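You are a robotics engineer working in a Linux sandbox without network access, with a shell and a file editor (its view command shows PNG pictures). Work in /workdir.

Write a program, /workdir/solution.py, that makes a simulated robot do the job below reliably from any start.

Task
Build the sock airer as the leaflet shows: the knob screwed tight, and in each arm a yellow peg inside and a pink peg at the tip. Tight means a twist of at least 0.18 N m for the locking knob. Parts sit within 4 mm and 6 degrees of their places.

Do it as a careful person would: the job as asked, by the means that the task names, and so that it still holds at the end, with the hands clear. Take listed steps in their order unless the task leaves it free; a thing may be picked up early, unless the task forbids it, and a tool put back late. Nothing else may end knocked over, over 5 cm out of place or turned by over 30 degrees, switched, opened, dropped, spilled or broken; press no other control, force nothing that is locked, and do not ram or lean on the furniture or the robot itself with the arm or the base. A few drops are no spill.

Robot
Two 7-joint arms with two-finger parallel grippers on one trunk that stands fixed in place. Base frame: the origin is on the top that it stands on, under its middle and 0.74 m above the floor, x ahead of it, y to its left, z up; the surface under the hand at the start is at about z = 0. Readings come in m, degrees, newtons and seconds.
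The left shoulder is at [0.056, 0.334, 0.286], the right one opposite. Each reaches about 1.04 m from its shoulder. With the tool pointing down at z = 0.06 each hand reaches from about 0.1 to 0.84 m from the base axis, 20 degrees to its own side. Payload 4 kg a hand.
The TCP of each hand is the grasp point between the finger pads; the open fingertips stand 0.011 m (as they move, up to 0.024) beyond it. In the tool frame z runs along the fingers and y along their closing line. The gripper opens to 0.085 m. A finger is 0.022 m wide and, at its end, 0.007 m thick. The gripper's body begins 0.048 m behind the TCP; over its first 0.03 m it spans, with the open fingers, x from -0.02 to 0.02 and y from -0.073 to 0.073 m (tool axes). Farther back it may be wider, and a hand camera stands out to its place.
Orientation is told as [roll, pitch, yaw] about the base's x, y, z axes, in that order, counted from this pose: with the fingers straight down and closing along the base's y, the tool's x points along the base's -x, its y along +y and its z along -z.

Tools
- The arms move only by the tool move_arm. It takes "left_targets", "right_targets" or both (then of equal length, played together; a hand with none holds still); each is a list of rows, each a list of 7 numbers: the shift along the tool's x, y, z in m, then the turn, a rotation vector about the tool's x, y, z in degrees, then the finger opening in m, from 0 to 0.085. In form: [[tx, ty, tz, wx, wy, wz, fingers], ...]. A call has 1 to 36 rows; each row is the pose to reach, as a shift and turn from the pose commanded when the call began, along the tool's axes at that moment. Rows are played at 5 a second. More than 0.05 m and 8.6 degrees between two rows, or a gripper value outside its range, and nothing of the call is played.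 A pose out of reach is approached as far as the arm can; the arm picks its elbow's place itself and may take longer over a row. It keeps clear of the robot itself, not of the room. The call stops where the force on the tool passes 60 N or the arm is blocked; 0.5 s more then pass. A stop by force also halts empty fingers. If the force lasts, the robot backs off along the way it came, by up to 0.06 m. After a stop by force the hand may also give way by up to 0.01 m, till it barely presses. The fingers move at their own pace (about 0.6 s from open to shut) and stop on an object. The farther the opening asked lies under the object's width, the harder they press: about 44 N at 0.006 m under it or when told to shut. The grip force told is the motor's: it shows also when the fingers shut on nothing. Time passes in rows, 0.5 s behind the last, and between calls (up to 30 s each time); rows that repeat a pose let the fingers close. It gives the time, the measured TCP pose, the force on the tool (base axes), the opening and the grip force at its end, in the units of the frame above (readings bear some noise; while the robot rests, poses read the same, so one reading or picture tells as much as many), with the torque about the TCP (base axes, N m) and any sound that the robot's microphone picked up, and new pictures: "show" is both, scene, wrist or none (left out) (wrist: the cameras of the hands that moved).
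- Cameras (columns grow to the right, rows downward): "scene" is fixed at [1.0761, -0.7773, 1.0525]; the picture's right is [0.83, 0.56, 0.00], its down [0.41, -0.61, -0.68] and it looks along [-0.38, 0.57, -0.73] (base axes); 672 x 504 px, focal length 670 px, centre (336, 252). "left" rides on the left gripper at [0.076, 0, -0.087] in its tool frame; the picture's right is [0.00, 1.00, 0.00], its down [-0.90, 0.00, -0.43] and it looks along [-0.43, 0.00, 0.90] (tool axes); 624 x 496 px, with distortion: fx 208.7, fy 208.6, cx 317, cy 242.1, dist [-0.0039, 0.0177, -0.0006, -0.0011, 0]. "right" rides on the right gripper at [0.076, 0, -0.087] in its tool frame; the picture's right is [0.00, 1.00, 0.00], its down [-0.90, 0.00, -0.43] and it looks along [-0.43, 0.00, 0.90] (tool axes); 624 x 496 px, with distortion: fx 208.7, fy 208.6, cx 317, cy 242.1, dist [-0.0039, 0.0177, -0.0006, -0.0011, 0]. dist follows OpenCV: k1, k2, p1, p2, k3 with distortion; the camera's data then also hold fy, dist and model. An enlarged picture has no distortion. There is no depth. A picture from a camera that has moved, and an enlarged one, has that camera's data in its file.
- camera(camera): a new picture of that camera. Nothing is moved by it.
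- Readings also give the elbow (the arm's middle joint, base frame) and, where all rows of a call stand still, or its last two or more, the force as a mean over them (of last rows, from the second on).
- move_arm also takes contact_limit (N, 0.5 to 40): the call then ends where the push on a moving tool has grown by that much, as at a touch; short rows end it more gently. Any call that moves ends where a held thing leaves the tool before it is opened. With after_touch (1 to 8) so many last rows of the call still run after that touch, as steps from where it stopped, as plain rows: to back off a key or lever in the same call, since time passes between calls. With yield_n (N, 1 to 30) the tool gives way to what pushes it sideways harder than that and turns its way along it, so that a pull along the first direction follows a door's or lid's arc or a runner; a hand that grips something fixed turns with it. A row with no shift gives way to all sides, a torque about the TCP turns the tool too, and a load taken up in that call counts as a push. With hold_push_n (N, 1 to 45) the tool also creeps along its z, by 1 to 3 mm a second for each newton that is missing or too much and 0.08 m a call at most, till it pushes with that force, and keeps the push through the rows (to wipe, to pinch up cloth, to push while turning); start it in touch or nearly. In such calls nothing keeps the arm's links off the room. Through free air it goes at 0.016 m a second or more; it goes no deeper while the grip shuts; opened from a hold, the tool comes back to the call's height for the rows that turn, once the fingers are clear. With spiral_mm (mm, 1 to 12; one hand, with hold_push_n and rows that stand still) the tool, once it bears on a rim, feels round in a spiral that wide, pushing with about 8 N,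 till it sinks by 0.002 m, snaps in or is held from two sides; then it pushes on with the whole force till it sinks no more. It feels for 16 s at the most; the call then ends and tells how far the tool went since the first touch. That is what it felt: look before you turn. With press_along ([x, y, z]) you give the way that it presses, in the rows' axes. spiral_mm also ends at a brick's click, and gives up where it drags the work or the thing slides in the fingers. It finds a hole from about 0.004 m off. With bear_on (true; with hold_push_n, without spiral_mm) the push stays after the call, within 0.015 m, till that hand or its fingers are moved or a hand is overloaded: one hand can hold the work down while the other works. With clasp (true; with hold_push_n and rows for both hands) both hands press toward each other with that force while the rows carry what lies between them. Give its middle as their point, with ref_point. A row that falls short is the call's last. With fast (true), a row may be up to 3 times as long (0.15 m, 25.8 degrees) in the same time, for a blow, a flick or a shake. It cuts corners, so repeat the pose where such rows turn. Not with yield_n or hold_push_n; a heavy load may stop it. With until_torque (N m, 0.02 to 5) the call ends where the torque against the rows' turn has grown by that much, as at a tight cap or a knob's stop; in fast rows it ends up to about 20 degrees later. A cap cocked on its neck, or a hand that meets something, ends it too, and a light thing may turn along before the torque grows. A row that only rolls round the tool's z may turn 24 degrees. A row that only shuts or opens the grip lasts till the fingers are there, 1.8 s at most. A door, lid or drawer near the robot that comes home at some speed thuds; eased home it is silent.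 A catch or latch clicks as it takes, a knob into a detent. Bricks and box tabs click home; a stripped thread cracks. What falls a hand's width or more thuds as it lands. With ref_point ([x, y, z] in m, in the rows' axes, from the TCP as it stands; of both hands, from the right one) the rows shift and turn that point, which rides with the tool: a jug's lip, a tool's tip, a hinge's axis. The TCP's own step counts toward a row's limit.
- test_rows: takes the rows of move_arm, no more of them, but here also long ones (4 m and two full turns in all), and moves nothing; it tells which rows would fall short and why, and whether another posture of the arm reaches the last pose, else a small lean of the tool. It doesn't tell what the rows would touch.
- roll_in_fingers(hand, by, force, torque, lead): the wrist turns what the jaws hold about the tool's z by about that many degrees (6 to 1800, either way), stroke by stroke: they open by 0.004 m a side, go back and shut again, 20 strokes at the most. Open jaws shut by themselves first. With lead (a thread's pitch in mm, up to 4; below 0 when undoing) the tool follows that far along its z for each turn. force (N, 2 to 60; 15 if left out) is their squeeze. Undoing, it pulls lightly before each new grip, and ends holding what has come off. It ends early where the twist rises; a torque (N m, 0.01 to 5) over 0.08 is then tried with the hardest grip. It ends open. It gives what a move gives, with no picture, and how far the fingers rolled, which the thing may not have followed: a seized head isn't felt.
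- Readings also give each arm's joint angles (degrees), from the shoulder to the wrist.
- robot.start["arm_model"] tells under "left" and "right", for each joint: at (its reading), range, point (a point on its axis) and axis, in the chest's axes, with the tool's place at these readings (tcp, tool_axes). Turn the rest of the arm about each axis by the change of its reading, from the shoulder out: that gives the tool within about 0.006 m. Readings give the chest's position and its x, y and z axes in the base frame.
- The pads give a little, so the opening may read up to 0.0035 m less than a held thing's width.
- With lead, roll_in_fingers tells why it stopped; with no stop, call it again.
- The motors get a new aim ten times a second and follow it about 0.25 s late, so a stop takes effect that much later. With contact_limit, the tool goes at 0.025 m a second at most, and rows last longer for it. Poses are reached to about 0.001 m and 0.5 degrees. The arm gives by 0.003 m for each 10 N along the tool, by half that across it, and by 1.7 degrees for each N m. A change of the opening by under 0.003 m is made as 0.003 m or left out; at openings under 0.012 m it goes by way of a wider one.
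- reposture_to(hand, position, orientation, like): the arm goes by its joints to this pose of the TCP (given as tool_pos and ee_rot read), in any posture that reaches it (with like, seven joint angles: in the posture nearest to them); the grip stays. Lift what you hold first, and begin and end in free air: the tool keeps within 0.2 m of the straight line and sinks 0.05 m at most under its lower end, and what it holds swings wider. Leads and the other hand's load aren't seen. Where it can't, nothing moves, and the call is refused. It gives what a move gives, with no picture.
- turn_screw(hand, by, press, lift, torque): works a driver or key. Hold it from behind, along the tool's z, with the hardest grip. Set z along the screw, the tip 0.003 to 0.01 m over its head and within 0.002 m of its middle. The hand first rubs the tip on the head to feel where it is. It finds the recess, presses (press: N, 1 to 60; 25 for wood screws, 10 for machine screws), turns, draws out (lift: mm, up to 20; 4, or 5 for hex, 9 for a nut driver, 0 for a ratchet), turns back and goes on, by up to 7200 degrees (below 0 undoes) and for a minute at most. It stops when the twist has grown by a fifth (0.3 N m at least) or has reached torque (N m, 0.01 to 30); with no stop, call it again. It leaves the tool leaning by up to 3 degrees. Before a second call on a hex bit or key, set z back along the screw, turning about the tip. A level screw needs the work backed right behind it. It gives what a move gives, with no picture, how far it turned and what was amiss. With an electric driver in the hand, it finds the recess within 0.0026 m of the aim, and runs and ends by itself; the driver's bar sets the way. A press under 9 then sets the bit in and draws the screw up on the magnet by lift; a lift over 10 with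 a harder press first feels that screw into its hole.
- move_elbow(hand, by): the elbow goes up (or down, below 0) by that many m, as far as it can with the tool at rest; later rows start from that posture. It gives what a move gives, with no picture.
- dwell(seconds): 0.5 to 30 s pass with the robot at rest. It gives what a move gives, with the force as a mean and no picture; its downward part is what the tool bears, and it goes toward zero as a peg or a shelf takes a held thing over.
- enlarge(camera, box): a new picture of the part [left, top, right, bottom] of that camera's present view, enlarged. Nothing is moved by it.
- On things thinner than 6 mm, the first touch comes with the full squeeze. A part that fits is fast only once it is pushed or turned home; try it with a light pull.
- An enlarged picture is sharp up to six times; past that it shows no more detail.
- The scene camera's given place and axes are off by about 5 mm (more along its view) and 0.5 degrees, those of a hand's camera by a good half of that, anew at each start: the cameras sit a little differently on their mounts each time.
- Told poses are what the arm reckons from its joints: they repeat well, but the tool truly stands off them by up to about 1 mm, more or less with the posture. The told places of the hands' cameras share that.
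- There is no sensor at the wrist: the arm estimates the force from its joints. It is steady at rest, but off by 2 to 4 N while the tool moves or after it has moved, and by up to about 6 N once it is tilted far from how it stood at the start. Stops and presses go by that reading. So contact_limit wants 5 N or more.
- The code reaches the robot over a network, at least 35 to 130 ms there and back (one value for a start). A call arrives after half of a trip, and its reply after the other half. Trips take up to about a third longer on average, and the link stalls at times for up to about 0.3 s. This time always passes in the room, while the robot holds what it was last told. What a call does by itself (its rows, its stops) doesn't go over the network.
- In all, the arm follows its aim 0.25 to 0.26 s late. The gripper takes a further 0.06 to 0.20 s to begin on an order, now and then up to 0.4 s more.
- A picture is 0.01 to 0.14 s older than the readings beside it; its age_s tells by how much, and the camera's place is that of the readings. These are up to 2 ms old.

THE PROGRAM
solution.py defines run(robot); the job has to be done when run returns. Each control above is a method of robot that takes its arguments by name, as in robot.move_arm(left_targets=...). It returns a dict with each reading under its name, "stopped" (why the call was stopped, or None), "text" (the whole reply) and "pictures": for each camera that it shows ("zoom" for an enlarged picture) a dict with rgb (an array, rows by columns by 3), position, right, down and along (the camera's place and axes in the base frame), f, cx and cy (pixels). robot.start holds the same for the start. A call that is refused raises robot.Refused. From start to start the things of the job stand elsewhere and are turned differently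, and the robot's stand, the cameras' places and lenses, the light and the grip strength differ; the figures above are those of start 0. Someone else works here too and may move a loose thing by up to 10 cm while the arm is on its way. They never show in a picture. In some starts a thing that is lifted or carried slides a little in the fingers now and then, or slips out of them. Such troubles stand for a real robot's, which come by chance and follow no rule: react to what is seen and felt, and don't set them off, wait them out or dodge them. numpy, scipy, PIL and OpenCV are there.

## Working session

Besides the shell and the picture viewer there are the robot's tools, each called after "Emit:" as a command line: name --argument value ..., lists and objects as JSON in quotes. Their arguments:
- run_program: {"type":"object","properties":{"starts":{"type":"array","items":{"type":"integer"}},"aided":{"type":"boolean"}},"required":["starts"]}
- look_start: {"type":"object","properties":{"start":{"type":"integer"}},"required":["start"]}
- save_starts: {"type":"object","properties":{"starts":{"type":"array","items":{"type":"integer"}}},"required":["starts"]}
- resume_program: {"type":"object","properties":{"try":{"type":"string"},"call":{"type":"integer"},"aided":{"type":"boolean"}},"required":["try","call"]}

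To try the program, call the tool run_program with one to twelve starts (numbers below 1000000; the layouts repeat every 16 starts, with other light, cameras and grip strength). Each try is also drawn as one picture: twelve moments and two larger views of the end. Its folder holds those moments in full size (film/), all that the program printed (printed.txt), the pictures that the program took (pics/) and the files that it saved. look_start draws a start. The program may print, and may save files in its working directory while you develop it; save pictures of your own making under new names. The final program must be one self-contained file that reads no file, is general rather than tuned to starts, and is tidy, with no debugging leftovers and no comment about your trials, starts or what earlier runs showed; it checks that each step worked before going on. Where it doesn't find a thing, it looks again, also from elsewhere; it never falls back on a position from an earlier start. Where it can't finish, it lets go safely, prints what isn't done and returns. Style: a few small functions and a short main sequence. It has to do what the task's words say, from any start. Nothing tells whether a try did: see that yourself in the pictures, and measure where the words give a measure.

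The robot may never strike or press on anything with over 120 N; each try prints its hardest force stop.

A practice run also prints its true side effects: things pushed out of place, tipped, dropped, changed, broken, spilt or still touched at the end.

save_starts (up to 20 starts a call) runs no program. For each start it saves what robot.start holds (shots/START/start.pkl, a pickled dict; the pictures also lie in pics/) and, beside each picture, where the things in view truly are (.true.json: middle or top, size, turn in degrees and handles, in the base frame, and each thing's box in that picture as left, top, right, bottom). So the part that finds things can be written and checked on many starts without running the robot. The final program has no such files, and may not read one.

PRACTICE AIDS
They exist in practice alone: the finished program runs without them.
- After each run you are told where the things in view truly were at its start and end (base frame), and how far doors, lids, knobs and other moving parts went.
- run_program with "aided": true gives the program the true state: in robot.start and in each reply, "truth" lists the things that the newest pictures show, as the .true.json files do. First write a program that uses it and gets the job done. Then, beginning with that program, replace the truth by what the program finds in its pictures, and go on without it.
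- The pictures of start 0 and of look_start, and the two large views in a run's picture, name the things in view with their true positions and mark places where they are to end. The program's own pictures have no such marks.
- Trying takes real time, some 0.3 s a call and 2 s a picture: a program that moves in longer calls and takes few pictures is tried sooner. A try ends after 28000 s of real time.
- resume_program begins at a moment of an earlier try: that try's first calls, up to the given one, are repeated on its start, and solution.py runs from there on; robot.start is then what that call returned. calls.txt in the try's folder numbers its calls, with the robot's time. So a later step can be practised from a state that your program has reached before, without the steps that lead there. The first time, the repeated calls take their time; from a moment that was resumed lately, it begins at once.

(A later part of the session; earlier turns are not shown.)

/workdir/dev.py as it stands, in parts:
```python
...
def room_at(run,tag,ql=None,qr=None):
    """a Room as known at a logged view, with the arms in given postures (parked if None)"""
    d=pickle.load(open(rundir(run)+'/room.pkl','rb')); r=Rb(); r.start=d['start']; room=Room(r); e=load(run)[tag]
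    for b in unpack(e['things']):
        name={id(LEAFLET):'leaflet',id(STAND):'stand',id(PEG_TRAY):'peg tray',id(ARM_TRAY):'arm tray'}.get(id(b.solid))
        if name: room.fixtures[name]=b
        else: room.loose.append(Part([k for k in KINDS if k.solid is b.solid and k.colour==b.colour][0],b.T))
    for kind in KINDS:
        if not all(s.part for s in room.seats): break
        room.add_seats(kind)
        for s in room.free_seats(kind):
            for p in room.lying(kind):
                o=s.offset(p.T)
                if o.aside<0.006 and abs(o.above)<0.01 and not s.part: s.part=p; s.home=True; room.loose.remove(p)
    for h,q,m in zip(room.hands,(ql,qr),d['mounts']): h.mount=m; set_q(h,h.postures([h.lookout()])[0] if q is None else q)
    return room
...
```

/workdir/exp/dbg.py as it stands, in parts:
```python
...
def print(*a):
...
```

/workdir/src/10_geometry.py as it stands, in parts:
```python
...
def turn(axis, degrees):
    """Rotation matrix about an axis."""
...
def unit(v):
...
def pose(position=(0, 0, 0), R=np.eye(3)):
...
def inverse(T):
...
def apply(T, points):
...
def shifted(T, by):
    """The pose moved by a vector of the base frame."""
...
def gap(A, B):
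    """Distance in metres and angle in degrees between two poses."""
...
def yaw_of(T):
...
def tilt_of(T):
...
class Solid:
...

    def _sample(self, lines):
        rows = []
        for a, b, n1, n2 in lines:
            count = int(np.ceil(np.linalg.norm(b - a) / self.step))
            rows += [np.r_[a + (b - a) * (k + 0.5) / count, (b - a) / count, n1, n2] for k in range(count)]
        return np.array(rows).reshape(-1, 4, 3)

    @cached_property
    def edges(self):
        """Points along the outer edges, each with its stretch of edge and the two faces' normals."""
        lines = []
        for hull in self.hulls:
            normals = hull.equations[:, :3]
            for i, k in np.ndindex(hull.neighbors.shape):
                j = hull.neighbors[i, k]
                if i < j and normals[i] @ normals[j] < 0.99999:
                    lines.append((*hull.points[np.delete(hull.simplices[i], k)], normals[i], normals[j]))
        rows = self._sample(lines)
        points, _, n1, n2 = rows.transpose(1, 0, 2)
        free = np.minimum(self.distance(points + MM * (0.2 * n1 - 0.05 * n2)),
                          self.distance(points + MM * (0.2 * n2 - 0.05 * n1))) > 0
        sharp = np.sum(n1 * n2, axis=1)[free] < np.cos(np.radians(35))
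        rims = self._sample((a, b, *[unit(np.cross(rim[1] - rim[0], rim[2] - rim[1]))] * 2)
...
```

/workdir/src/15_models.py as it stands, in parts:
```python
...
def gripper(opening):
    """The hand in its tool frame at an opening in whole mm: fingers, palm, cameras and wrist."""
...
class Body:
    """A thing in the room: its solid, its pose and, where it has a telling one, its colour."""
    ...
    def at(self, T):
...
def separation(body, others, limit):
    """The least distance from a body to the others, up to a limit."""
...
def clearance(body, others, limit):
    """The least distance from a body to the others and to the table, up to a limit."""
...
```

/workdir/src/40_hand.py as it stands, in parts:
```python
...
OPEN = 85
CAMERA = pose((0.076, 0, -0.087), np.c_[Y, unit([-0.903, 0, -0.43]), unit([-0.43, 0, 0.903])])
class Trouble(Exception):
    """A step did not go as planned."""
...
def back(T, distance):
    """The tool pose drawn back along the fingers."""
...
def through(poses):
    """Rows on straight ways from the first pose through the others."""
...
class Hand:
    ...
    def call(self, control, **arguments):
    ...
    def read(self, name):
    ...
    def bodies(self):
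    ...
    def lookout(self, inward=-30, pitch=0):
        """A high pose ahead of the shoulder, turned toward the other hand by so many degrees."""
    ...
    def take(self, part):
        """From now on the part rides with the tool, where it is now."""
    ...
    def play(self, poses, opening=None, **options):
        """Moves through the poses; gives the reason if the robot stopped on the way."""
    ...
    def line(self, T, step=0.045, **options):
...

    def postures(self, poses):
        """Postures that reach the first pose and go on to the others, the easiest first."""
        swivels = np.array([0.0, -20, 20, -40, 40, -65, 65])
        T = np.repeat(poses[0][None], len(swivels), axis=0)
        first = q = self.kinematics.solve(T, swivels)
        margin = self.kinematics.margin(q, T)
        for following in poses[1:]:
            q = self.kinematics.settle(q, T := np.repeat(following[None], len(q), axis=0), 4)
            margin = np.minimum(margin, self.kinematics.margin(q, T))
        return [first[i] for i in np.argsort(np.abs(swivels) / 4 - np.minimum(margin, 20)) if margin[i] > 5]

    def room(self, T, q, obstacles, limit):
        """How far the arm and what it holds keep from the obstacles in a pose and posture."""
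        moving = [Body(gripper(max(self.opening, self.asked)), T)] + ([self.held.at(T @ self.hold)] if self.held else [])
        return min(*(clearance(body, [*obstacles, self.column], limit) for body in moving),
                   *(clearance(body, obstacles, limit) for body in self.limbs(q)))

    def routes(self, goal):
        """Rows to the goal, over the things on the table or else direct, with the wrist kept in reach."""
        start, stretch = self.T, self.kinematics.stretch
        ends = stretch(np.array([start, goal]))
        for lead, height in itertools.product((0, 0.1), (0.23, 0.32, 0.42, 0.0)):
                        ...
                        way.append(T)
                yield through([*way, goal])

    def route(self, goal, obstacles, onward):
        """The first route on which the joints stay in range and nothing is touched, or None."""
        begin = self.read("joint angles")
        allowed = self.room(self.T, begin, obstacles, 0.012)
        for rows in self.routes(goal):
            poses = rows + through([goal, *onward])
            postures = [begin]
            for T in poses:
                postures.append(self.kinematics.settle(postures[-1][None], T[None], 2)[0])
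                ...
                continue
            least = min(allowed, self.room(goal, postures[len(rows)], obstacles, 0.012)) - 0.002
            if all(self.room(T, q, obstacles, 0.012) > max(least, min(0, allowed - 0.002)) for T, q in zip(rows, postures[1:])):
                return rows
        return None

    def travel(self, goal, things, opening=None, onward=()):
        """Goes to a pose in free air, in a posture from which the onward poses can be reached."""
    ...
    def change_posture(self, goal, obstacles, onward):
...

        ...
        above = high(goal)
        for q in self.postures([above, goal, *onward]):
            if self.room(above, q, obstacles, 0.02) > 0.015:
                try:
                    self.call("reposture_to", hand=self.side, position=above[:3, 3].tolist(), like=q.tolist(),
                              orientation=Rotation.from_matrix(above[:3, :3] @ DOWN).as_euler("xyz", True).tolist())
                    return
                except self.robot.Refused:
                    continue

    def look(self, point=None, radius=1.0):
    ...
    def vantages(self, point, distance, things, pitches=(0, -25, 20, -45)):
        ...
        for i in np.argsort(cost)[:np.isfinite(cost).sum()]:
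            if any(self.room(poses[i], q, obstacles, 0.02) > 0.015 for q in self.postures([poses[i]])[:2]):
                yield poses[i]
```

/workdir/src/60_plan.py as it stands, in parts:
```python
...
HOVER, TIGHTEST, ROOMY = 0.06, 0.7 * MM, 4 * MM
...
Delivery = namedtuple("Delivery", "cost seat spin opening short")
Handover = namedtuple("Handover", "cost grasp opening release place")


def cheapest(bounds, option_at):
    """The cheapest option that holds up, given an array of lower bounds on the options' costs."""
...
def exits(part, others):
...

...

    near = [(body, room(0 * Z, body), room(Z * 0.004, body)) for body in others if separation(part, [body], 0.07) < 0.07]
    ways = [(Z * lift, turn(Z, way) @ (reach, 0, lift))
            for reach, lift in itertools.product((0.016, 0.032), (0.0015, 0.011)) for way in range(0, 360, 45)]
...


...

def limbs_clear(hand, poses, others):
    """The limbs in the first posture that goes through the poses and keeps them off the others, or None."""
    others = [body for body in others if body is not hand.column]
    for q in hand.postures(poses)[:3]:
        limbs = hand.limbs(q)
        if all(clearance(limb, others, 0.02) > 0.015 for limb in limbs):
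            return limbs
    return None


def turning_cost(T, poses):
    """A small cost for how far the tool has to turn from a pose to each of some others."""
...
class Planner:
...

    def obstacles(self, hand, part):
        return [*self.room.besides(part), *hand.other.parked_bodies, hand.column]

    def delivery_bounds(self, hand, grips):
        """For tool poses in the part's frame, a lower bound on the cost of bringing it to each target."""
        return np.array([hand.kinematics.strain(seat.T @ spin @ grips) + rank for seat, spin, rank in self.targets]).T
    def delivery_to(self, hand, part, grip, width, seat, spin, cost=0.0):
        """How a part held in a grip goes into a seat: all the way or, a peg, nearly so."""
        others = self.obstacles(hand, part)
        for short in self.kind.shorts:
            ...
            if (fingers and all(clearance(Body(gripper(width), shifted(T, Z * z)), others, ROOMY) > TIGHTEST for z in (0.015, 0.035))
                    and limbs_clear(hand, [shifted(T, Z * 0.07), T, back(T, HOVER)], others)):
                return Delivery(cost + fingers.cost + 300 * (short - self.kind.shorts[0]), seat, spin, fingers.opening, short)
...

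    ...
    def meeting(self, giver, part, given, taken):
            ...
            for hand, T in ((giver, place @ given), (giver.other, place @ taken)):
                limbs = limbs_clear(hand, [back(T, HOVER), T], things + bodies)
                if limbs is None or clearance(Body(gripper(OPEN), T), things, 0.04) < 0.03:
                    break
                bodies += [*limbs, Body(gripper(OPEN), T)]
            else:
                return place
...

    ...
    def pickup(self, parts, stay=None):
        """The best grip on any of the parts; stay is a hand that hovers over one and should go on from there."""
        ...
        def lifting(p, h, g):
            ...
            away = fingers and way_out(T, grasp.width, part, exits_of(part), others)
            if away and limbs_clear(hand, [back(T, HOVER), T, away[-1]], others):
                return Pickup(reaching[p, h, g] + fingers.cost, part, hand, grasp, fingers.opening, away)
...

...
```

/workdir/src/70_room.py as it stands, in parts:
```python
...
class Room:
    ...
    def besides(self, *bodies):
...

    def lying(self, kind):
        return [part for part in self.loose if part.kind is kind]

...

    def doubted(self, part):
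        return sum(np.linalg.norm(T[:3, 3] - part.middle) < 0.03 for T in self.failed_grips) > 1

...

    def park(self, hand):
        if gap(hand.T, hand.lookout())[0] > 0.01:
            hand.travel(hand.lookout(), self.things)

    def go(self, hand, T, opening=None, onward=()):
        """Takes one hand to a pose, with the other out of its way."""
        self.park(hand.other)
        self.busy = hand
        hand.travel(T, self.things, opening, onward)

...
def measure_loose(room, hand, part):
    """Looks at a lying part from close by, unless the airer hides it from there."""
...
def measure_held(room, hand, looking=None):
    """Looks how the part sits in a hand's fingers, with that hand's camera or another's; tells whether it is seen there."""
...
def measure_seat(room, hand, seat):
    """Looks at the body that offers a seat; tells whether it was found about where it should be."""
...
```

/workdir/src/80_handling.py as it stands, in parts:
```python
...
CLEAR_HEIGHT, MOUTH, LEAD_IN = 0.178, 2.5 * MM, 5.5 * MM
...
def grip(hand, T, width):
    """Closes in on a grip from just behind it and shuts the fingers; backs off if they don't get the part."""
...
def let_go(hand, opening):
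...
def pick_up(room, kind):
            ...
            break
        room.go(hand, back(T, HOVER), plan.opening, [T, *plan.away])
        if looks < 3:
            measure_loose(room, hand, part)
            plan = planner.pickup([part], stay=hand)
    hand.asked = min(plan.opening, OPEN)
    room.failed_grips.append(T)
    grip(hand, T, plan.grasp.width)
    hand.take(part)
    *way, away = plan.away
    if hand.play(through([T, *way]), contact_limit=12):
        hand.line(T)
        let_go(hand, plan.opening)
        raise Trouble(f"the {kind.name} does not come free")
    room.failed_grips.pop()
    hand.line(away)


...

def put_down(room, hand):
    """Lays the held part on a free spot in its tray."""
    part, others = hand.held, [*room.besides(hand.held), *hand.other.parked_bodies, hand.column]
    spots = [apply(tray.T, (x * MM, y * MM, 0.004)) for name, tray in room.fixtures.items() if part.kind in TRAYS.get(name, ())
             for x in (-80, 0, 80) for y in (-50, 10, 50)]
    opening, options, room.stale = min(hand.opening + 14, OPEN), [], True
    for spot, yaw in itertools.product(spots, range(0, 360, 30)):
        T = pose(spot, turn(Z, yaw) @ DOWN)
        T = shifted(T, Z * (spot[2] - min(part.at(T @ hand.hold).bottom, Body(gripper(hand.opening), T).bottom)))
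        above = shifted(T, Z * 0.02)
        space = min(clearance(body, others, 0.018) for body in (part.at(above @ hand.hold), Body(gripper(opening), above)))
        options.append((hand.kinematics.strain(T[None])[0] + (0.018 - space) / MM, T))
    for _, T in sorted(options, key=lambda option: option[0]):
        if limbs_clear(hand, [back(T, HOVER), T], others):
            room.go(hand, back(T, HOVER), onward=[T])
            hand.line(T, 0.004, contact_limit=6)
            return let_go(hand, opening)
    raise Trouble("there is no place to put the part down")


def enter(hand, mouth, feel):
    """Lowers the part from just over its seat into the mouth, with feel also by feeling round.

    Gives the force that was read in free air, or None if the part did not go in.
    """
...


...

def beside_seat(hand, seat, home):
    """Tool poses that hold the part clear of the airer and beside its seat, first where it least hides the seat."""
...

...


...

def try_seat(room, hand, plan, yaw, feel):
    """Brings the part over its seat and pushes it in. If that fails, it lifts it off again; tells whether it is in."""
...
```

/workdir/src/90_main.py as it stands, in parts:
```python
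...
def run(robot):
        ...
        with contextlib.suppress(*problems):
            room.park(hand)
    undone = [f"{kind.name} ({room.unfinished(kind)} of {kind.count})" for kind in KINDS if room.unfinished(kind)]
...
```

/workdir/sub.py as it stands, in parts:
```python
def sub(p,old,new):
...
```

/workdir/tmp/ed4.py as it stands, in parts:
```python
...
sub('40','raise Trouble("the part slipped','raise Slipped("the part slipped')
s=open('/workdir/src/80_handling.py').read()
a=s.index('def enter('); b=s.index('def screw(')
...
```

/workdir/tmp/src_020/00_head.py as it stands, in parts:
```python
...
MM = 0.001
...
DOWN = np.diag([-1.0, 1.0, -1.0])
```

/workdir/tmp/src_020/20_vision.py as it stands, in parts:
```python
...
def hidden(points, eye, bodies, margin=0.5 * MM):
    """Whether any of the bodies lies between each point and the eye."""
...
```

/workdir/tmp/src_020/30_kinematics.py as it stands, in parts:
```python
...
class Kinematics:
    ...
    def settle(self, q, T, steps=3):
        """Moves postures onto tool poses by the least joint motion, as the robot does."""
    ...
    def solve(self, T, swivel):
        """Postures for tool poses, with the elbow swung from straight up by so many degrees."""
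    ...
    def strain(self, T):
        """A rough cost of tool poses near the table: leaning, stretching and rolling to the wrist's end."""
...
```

View /workdir/runs/023_start77/film.png

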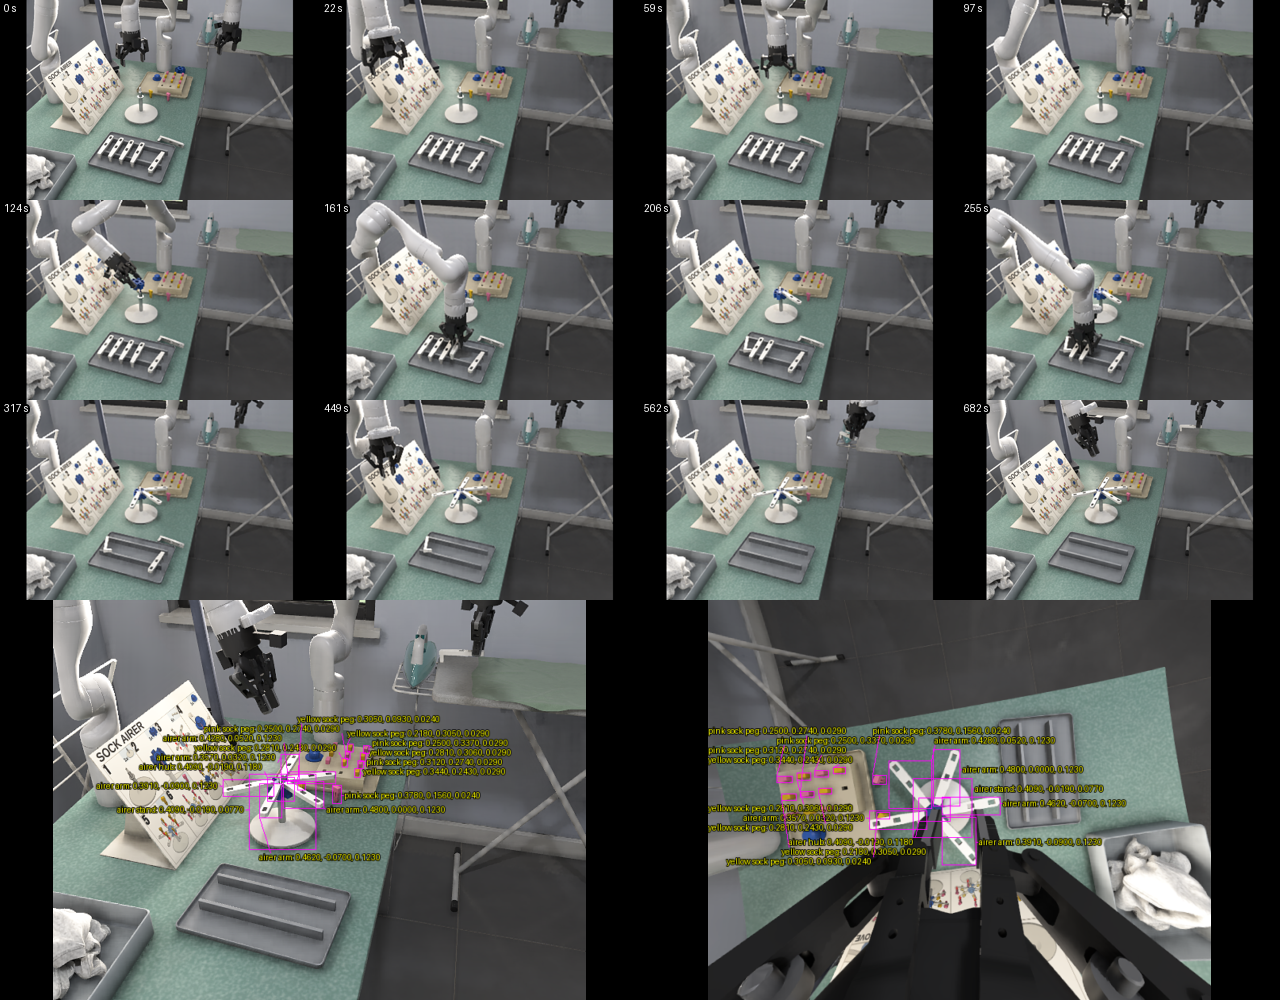

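```bash
cd /workdir && grep -n "idn v10[0-5]\|idn v9[0-9].* arm\|idn v1[12][0-9].* arm " runs/023_start77/trace.txt | cut -c1-170 | head; python3 sl.py 023_start77 4 0.7 +v136 +v138 +v140 +v151 v105 v130 023_start72:v67 023_start72:v100
```

```text
304: 322.9/ 395  idn v90 measure_loose<pick_up arm p=[712.8 -85.8  24.9] yaw=-57.8 tilt=3.1 score=0.99 seen=334 cov=1.00 d=[-0.5  1.9 -0.1  0.3 -0.  -0.1] 0.1s
356: 359.4/ 441  idn v96 measure_loose<pick_up arm p=[613.2 -34.9   9.1] yaw=29.7 tilt=89.9 score=0.98 seen=289 cov=1.00 d=[-1.4  1.3 -1.1  0.2 -0.2 -0.3] 0.1s
430: 425.0/ 533  idn v105 measure_loose<pick_up arm p=[ 549.9 -240.8   34.2] yaw=153.9 tilt=0.0 score=0.00 seen=0 cov=1.00 d=[-41.2  26.2 -13.5 -67.7  46.5 -10.4] 2.0s
452: 458.1/ 569  idn v114 explore<survey arm p=[ 591.3 -268.7   42. ] yaw=154.2 tilt=80.4 score=0.93 seen=305 cov=1.00  1.9s
```

View /workdir/tmp/a.png

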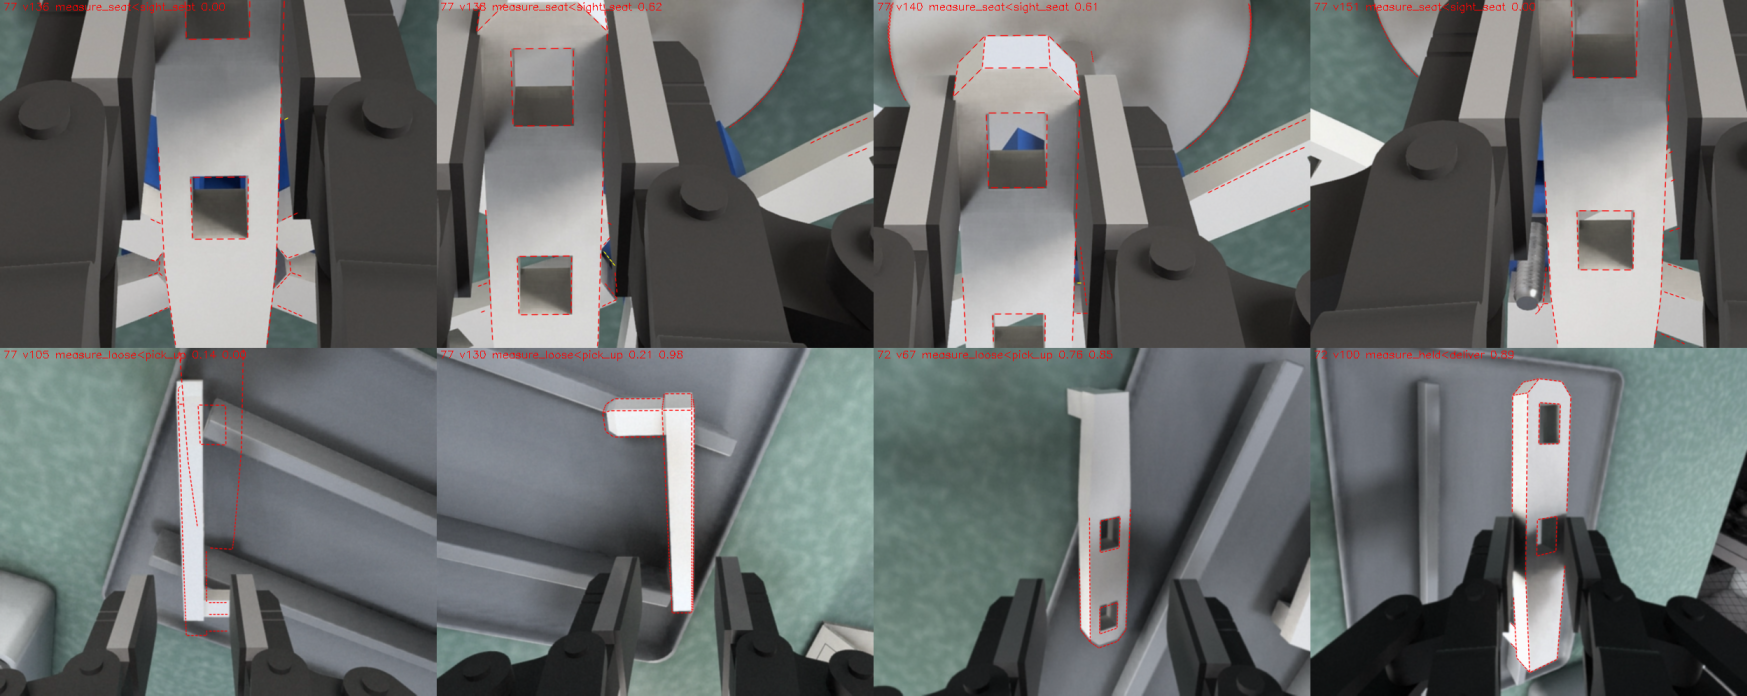

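```bash
cd /workdir && grep -H "left the tool" runs/*/trace.txt | sed -E 's/ +/ /g' | cut -c1-150; grep -c "" runs/017*/printed.txt; cat runs/017*/printed.txt | cut -c1-200 | head -40; grep -H "measure_held" runs/02[03]*/trace.txt | python3 -c "
import sys,re,collections
c=collections.Counter()
for l in sys.stdin:
    m=re.search(r'd=\[(.*?)\]',l)
    if m:
        d=[float(x) for x in m.group(1).split()]
        if max(map(abs,d[:3]))>3.5 or max(map(abs,d[3:]))>6: print(l[5:17],re.sub(' +',' ',l[27:])[:150])
" | head -40
```

```text
runs/017_start48/trace.txt: 272.1/ 308 c207 r 2 pick_up<next_step p=[ 405.7 -362.3 152.2] F=[ 2.6 -3.1 0. ] op=0.0 stopped in row 2 (right hand): the 
runs/020_start62/trace.txt: 310.0/ 351 c249 r 13 travel<go p=[ 706.1 -151.8 158.3] F=[ 2. -1.2 1.7] op=0.0 [ 31. 54. 25. 52. -8. 70. 119.] stopped in 
runs/023_start77/trace.txt: 196.1/ 222 c135 r 1 pick_up<next_step p=[ 558.5 -260.5 90.7] F=[ 1.5 0.8 -1.8] op=0.0 stopped in row 1 (right hand): the h
runs/017_start48/printed.txt:1
runs/017_start49/printed.txt:1
runs/017_start50/printed.txt:1
runs/017_start53/printed.txt:1
207:fingers did not get part. | 272:part slipped out of fingers. | 732:yellow peg is not seen well in fingers. | 975:yellow peg is not where it was. | 1015:yellow peg is not where it was. | 1103:pink 
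1009:The airer is built. real 1252s
224:fingers did not get part. | 793:yellow peg is not in its seat. | 1075:fingers did not get part. | 1148:fingers did not get part. | 1220:left hand found no way to its goal. | 1223:left hand found n
1372:Not done: pink peg (6 of 6) real 2449s
020_start52/  173.2/ 189 fit v49 held_fit<measure_held ARM p=[ 590.5 -414.2 139.4] yaw=92.6 tilt=19.2 score=0.95 seen=279 cov=1.00 d=[ -0.2 -5.4 11.5 -19. -2. -0.9
020_start52/  215.4/ 238 fit v57 held_fit<measure_held ARM p=[523.4 -79.7 192.8] yaw=73.8 tilt=2.2 score=0.78 seen=287 cov=1.00 d=[ 0.3 -0.1 -5.7 2.1 -0.6 -0.1] 0.
020_start52/  847.8/1018 fit v137 held_fit<measure_held yellowPEG p=[501.1 0.1 259.2] yaw=0.2 tilt=37.9 score=0.88 seen=55 cov=1.00 d=[-0. 2.6 -0.8 -8. 0.1 0.3] 0.
020_start55/  302.9/ 349 fit v74 held_fit<measure_held ARM p=[429.6 -42.2 193.9] yaw=-103.9 tilt=1.5 score=0.87 seen=267 cov=1.00 d=[-0.1 -0.3 -4.5 -1.6 0.7 -0.1] 
020_start55/  984.3/1199 fit v172 held_fit<measure_held pinkPEG p=[487.3 -97.2 156.8] yaw=-41.0 tilt=49.8 score=0.74 seen=37 cov=1.00 d=[ 2.2 -1.7 5.8 -34.6 -36.5 
020_start55/ 1015.5/1242 fit v179 held_fit<measure_held pinkPEG p=[456.6 -52.3 334.9] yaw=-144.4 tilt=24.5 score=0.67 seen=54 cov=1.00 d=[ 5. 4. -3. 27.6 -40.4 0.2
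020_start58/  371.3/ 415 fit v84 held_fit<measure_held ARM p=[498. -61.9 195.1] yaw=-159.1 tilt=0.7 score=0.70 seen=302 cov=1.00 d=[ 0.6 -0. -3.8 -0.3 0.7 0.5] 0.1
020_start58/  371.3/ 415 fit v84 held_fit<measure_held ARM p=[498. -61.9 195.1] yaw=-159.1 tilt=0.7 score=0.70 seen=302 cov=1.00 d=[ 0.6 -0. -3.8 -0.3 0.7 0.5] 0.2
020_start62/ 1381.5/1763 fit v373 held_fit<measure_held yellowPEG p=[427.6 -18.8 147.8] yaw=-133.2 tilt=0.9 score=0.74 seen=76 cov=1.00 d=[ 0.4 -0.2 3.7 0.4 0.5 -0
023_start67/  101.6/ 104 fit v32 held_fit<measure_held blueHUB p=[446.7 194. 97.4] yaw=89.6 tilt=0.8 score=0.77 seen=578 cov=1.00 d=[-0.3 0.8 -6.3 -0.1 0.1 -0.1] 0
023_start67/  105.3/ 109 fit v33 held_fit<measure_held blueHUB p=[516.6 -47.5 172.1] yaw=17.9 tilt=0.1 score=0.77 seen=599 cov=1.00 d=[ 0.4 0.2 -4.7 -0. -0. -0. ] 
023_start77/  124.0/ 139 fit v39 held_fit<measure_held blueHUB p=[429.3 -44.8 175.4] yaw=14.4 tilt=2.9 score=0.76 seen=324 cov=1.00 d=[-1.5 -2.7 -3.6 -1.5 2.3 -0. 
023_start77/  297.4/ 361 fit v86 held_fit<measure_held ARM p=[448.5 -14.7 195.7] yaw=-44.6 tilt=1.6 score=0.83 seen=271 cov=1.00 d=[ 0.8 -0.4 -3.6 -1.4 -1.1 -0. ] 
```

```bash
cd /workdir && cp -r src tmp/src_023 && python3 - <<'E'
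from sub import sub
sub('40','''    @cached_property
    def parked_bodies(self):
        return [Body(gripper(OPEN), self.lookout()), *self.limbs(self.postures([self.lookout()])[0]), self.column]
''','''    @cached_property
    def parked_posture(self):
        return next(self.postures([self.lookout()], ()))

    @cached_property
    def parked_bodies(self):
        return [Body(gripper(OPEN), self.lookout()), *self.limbs(self.parked_posture), self.column]
''')
sub('40','''    def postures(self, poses):
        """Postures that reach the first pose and go on to the others, the easiest first."""
        swivels = np.array([0.0, -20, 20, -40, 40, -65, 65])
        T = np.repeat(poses[0][None], len(swivels), axis=0)
        first = q = self.kinematics.solve(T, swivels)
        margin = self.kinematics.margin(q, T)
        for following in poses[1:]:
            q = self.kinematics.settle(q, T := np.repeat(following[None], len(q), axis=0), 4)
            margin = np.minimum(margin, self.kinematics.margin(q, T))
        return [first[i] for i in np.argsort(np.abs(swivels) / 4 - np.minimum(margin, 20)) if margin[i] > 5]

    def room(self, T, q, obstacles, limit):
        """How far the arm and what it holds keep from the obstacles in a pose and posture."""
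        moving = [Body(gripper(max(self.opening, self.asked)), T)] + ([self.held.at(T @ self.hold)] if self.held else [])
        return min(*(clearance(body, [*obstacles, self.column], limit) for body in moving),
                   *(clearance(body, obstacles, limit) for body in self.limbs(q)))
''','''    def limb_room(self, q, obstacles, limit):
        return min(clearance(limb, [body for body in obstacles if body is not self.column], limit) for limb in self.limbs(q))

    def tool_room(self, T, obstacles, limit):
        """How far the gripper and what it holds keep from the obstacles at a pose."""
        moving = [Body(gripper(max(self.opening, self.asked)), T)] + ([self.held.at(T @ self.hold)] if self.held else [])
        return min(clearance(body, [*obstacles, self.column], limit) for body in moving)

    def postures(self, poses, obstacles):
        """Postures that reach the first pose and go on to the others with the limbs clear, the easiest first."""
        swivels = np.array([0.0, -20, 20, -40, 40, -65, 65])
        goals = np.repeat(np.array(poses)[:, None], len(swivels), axis=1)
        chain = [self.kinematics.solve(goals[0], swivels)]
        for T in goals[1:]:
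            chain.append(self.kinematics.settle(chain[-1], T, 4))
        margin = np.min([self.kinematics.margin(q, T) for q, T in zip(chain, goals)], axis=0)
        for i in np.argsort(np.abs(swivels) / 4 - np.minimum(margin, 20))[:4]:
            if margin[i] > 5 and all(self.limb_room(q[i], obstacles, 0.02) > 0.015 for q in chain):
                yield chain[0][i]

    def reaches(self, poses, obstacles):
        return next(self.postures(poses, obstacles), None) is not None
''')
sub('40','''                yield through([*way, goal])''','''                yield through([*way, goal]) or [goal]''')
sub('40','''        begin = self.read("joint angles")
        allowed = self.room(self.T, begin, obstacles, 0.012)
''','''        begin = self.read("joint angles")
        tool_needs = min(self.tool_room(T, obstacles, 0.012) for T in (self.T, goal)) - 0.002
        limbs_need = min(self.limb_room(begin, obstacles, 0.004) - 0.002, 0.002)
        if self.tool_room(goal, obstacles, 0) < -0.001:
            return None
''')
sub('40','''            least = min(allowed, self.room(goal, postures[len(rows)], obstacles, 0.012)) - 0.002
            if all(self.room(T, q, obstacles, 0.012) > max(least, min(0, allowed - 0.002)) for T, q in zip(rows, postures[1:])):
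                return rows
''','''            if (all(self.tool_room(T, obstacles, 0.012) > tool_needs for T in rows)
                    and all(self.limb_room(q, obstacles, 0.004) > limbs_need for q in postures[1:])):
                return rows
''')
sub('40','''        for q in self.postures([above, goal, *onward]):
            if self.room(above, q, obstacles, 0.02) > 0.015:
                try:
                    self.call("reposture_to", hand=self.side, position=above[:3, 3].tolist(), like=q.tolist(),
                              orientation=Rotation.from_matrix(above[:3, :3] @ DOWN).as_euler("xyz", True).tolist())
                    return
                except self.robot.Refused:
                    continue
''','''        if self.tool_room(above, obstacles, 0.02) > 0.015:
            any(self.repose(above, q) for q in self.postures([above, goal, *onward], obstacles))

    def repose(self, T, q):
        """Goes by the joints to a pose and posture; tells whether the robot took the order."""
        with contextlib.suppress(self.robot.Refused):
            return self.call("reposture_to", hand=self.side, position=T[:3, 3].tolist(), like=q.tolist(),
                             orientation=Rotation.from_matrix(T[:3, :3] @ DOWN).as_euler("xyz", True).tolist())
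        return None

    def park(self, things):
        """Goes out of the other hand's way, with the elbow too."""
        if gap(self.T, self.lookout())[0] > 0.01:
            self.travel(self.lookout(), things)
            if gap(self.bodies[1].T, self.parked_bodies[1].T)[0] > 0.02:
                self.repose(self.lookout(), self.parked_posture)
''')
sub('40','''            if any(self.room(poses[i], q, obstacles, 0.02) > 0.015 for q in self.postures([poses[i]])[:2]):
''','''            if self.tool_room(poses[i], obstacles, 0.02) > 0.015 and self.reaches([poses[i]], obstacles):
''')
sub('60','''def limbs_clear(hand, poses, others):
    """The limbs in the first posture that goes through the poses and keeps them off the others, or None."""
    others = [body for body in others if body is not hand.column]
    for q in hand.postures(poses)[:3]:
        limbs = hand.limbs(q)
        if all(clearance(limb, others, 0.02) > 0.015 for limb in limbs):
            return limbs
    return None


''','')
sub('60','''limbs_clear(hand, [shifted(T, Z * 0.07), T, back(T, HOVER)], others)''','''hand.reaches([shifted(T, Z * 0.07), T, back(T, HOVER)], others)''')
sub('60','''limbs_clear(hand, [back(T, HOVER), T, away[-1]], others)''','''hand.reaches([back(T, HOVER), T, away[-1]], others)''')
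sub('60','''                limbs = limbs_clear(hand, [back(T, HOVER), T], things + bodies)
                if limbs is None or clearance(Body(gripper(OPEN), T), things, 0.04) < 0.03:
                    break
                bodies += [*limbs, Body(gripper(OPEN), T)]
''','''                q = next(hand.postures([T, back(T, HOVER)], things + bodies), None)
                if q is None or clearance(Body(gripper(OPEN), T), things, 0.04) < 0.03:
                    break
                bodies += [*hand.limbs(q), Body(gripper(OPEN), T)]
''')
sub('60','''    near = [(body, room(0 * Z, body), room(Z * 0.004, body)) for body in others if separation(part, [body], 0.07) < 0.07]
''','''    slotted = -0.0025 if tilt_of(part.T) < 8 else -np.inf
    near = [(body, room(0 * Z, body), room(Z * 0.004, body)) for body in others if slotted < separation(part, [body], 0.07) < 0.07]
''')
sub('70','''    def park(self, hand):
        if gap(hand.T, hand.lookout())[0] > 0.01:
            hand.travel(hand.lookout(), self.things)

''','')
sub('70','''        self.park(hand.other)
''','''        hand.other.park(self.things)
''')
sub('90','''room.park(hand)''','''hand.park(room.things)''')
sub('70','''    def lying(self, kind):''','''    def obstacles(self, hand, part):
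        """What a hand has to keep clear of while it handles a part."""
        return [*self.besides(part), *hand.other.parked_bodies, hand.column]

    def lying(self, kind):''')
sub('60','''    def obstacles(self, hand, part):
        return [*self.room.besides(part), *hand.other.parked_bodies, hand.column]

''','')
s=open('src/60_plan.py').read().replace('self.obstacles(','self.room.obstacles('); open('src/60_plan.py','w').write(s)
sub('80','''        room.go(hand, back(T, HOVER), plan.opening, [T, *plan.away])
        if looks < 3:
            measure_loose(room, hand, part)
            plan = planner.pickup([part], stay=hand)
    hand.asked = min(plan.opening, OPEN)
    room.failed_grips.append(T)
    grip(hand, T, plan.grasp.width)
    hand.take(part)
    *way, away = plan.away
    if hand.play(through([T, *way]), contact_limit=12):
        hand.line(T)
        let_go(hand, plan.opening)
        raise Trouble(f"the {kind.name} does not come free")
    room.failed_grips.pop()
    hand.line(away)
''','''        with room.trying(T):
            room.go(hand, back(T, HOVER), plan.opening, [T, *plan.away])
            if looks < 3:
                measure_loose(room, hand, part)
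                plan = planner.pickup([part], stay=hand)
    hand.asked, (*way, away) = min(plan.opening, OPEN), plan.away
    with room.trying(T):
        grip(hand, T, plan.grasp.width)
        hand.take(part)
        if hand.play(through([T, *way]), contact_limit=12):
            hand.line(T)
            let_go(hand, plan.opening)
            raise Trouble(f"the {kind.name} does not come free")
    hand.line(away)
''')
sub('70','''    def doubted(self, part):''','''    @contextlib.contextmanager
    def trying(self, grip):
        """Notes a grip as failed if the steps toward it run into trouble."""
        try:
            yield
        except Trouble:
            self.failed_grips.append(grip)
            raise

    def doubted(self, part):''')
s=open('src/80_handling.py').read()
a=s.index('def put_down'); b=s.index('def enter')
s=s[:a]+'''def put_down(room, hand):
    """Lays the held part on a free spot of the table, amid the things that stand there."""
    def option_at(i):
        above = shifted(poses[i], Z * 0.02)
        space = min(clearance(body, others, 0.018) for body in (part.at(above @ hand.hold), Body(gripper(opening), above)))
        if space > 0.005 and hand.reaches([back(poses[i], HOVER), poses[i]], others):
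            return Spot(strains[i] + (0.018 - space) / MM, poses[i])
        return None

    part, others, opening = hand.held, room.obstacles(hand, hand.held), min(hand.opening + 14, OPEN)
    border = ConvexHull(np.vstack([apply(body.T, body.solid.corners)[:, :2] for body in room.fixtures.values()])).equations
    z = -min(part.at(pose(R=DOWN) @ hand.hold).bottom, Body(gripper(hand.opening), pose(R=DOWN)).bottom)
    poses = np.array([pose((x, y, z), turn(Z, yaw) @ DOWN) for x in np.arange(0.2, 0.8, 0.04) for y in np.arange(-0.5, 0.5, 0.04)
                      for yaw in range(0, 360, 45) if (border @ (x, y, 1)).max() < -0.05]).reshape(-1, 4, 4)
    strains = hand.kinematics.strain(poses)
    spot, room.stale = cheapest(strains, option_at), True
    if spot is None:
        raise Trouble("there is no place to put the part down")
    room.go(hand, back(spot.T, HOVER), onward=[spot.T])
    hand.line(spot.T, 0.004, contact_limit=6)
    let_go(hand, opening)


'''+s[b:]
a=s.index('def beside_seat'); b=s.index('def try_seat')
s=s[:a]+'''def beside_seat(room, hand, seat, home):
    """Tool poses that hold the part clear of the airer and beside its seat, first where the seat is best seen."""
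    def hiding(T):
        sight = unit(apply(inverse(T @ CAMERA), points))
        blocked = hidden(points, apply(T, CAMERA[:3, 3]), [Body(gripper(hand.opening), T), hand.held.at(T @ hand.hold)])
        return np.mean(blocked | (sight[:, 2] < 0.68))

    points, others = apply(seat.holder.T, seat.holder.solid.skin), room.obstacles(hand, hand.held)
    points = points[np.linalg.norm(points - seat.T[:3, 3], axis=1) < 0.04]
    final = home @ inverse(hand.hold)
    over = shifted(final, Z * (CLEAR_HEIGHT - hand.held.at(home).bottom))
    poses = np.array([shifted(over, turn(Z, yaw_of(seat.T) + way) @ (reach, 0, 0))
                      for reach in (0.032, 0.07) for way in range(0, 360, 45)])
    costs = [hiding(T) + 6 * gap(T, over)[0] for T in poses] + np.minimum(hand.kinematics.strain(poses), 20) / 20
    return (T for T in poses[np.argsort(costs)]
            if hand.tool_room(T, others, 0.006) > 0.005 and hand.reaches([T, over, final], others))


def sight_seat(room, hand, plan, attempt):
    """Holds the part beside its seat and measures both, from one side or else from another."""
    home = plan.seat.T @ plan.spin
    for T in list(itertools.islice(beside_seat(room, hand, plan.seat, home), attempt, attempt + 8, 2)):
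        room.go(hand, T, onward=[home @ inverse(hand.hold)])
        if measure_held(room, hand) and measure_seat(room, hand, plan.seat):
            return
    raise Trouble(f"the {hand.held.kind.name} and its seat are not seen as they should be")


'''+s[b:]
s=s.replace('limbs_clear(hand, [back(T, HOVER), T], others)','hand.reaches([back(T, HOVER), T], room.obstacles(hand, part))')
open('src/80_handling.py','w').write(s)
sub('60','''Handover = namedtuple("Handover", "cost grasp opening release place")
''','''Handover = namedtuple("Handover", "cost grasp opening release place")
Spot = namedtuple("Spot", "cost T")
''')
E
grep -n "limbs_clear\|\.room(\|postures(" src/* | cut -c1-160; sed -i 's/h.postures(\[h.lookout()\])\[0\]/h.parked_posture/' dev.py
```

```text
src/40_hand.py:91:        return next(self.postures([self.lookout()], ()))
src/40_hand.py:136:    def postures(self, poses, obstacles):
src/40_hand.py:149:        return next(self.postures(poses, obstacles), None) is not None
src/40_hand.py:203:            any(self.repose(above, q) for q in self.postures([above, goal, *onward], obstacles))
src/60_plan.py:142:                q = next(hand.postures([T, back(T, HOVER)], things + bodies), None)
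```

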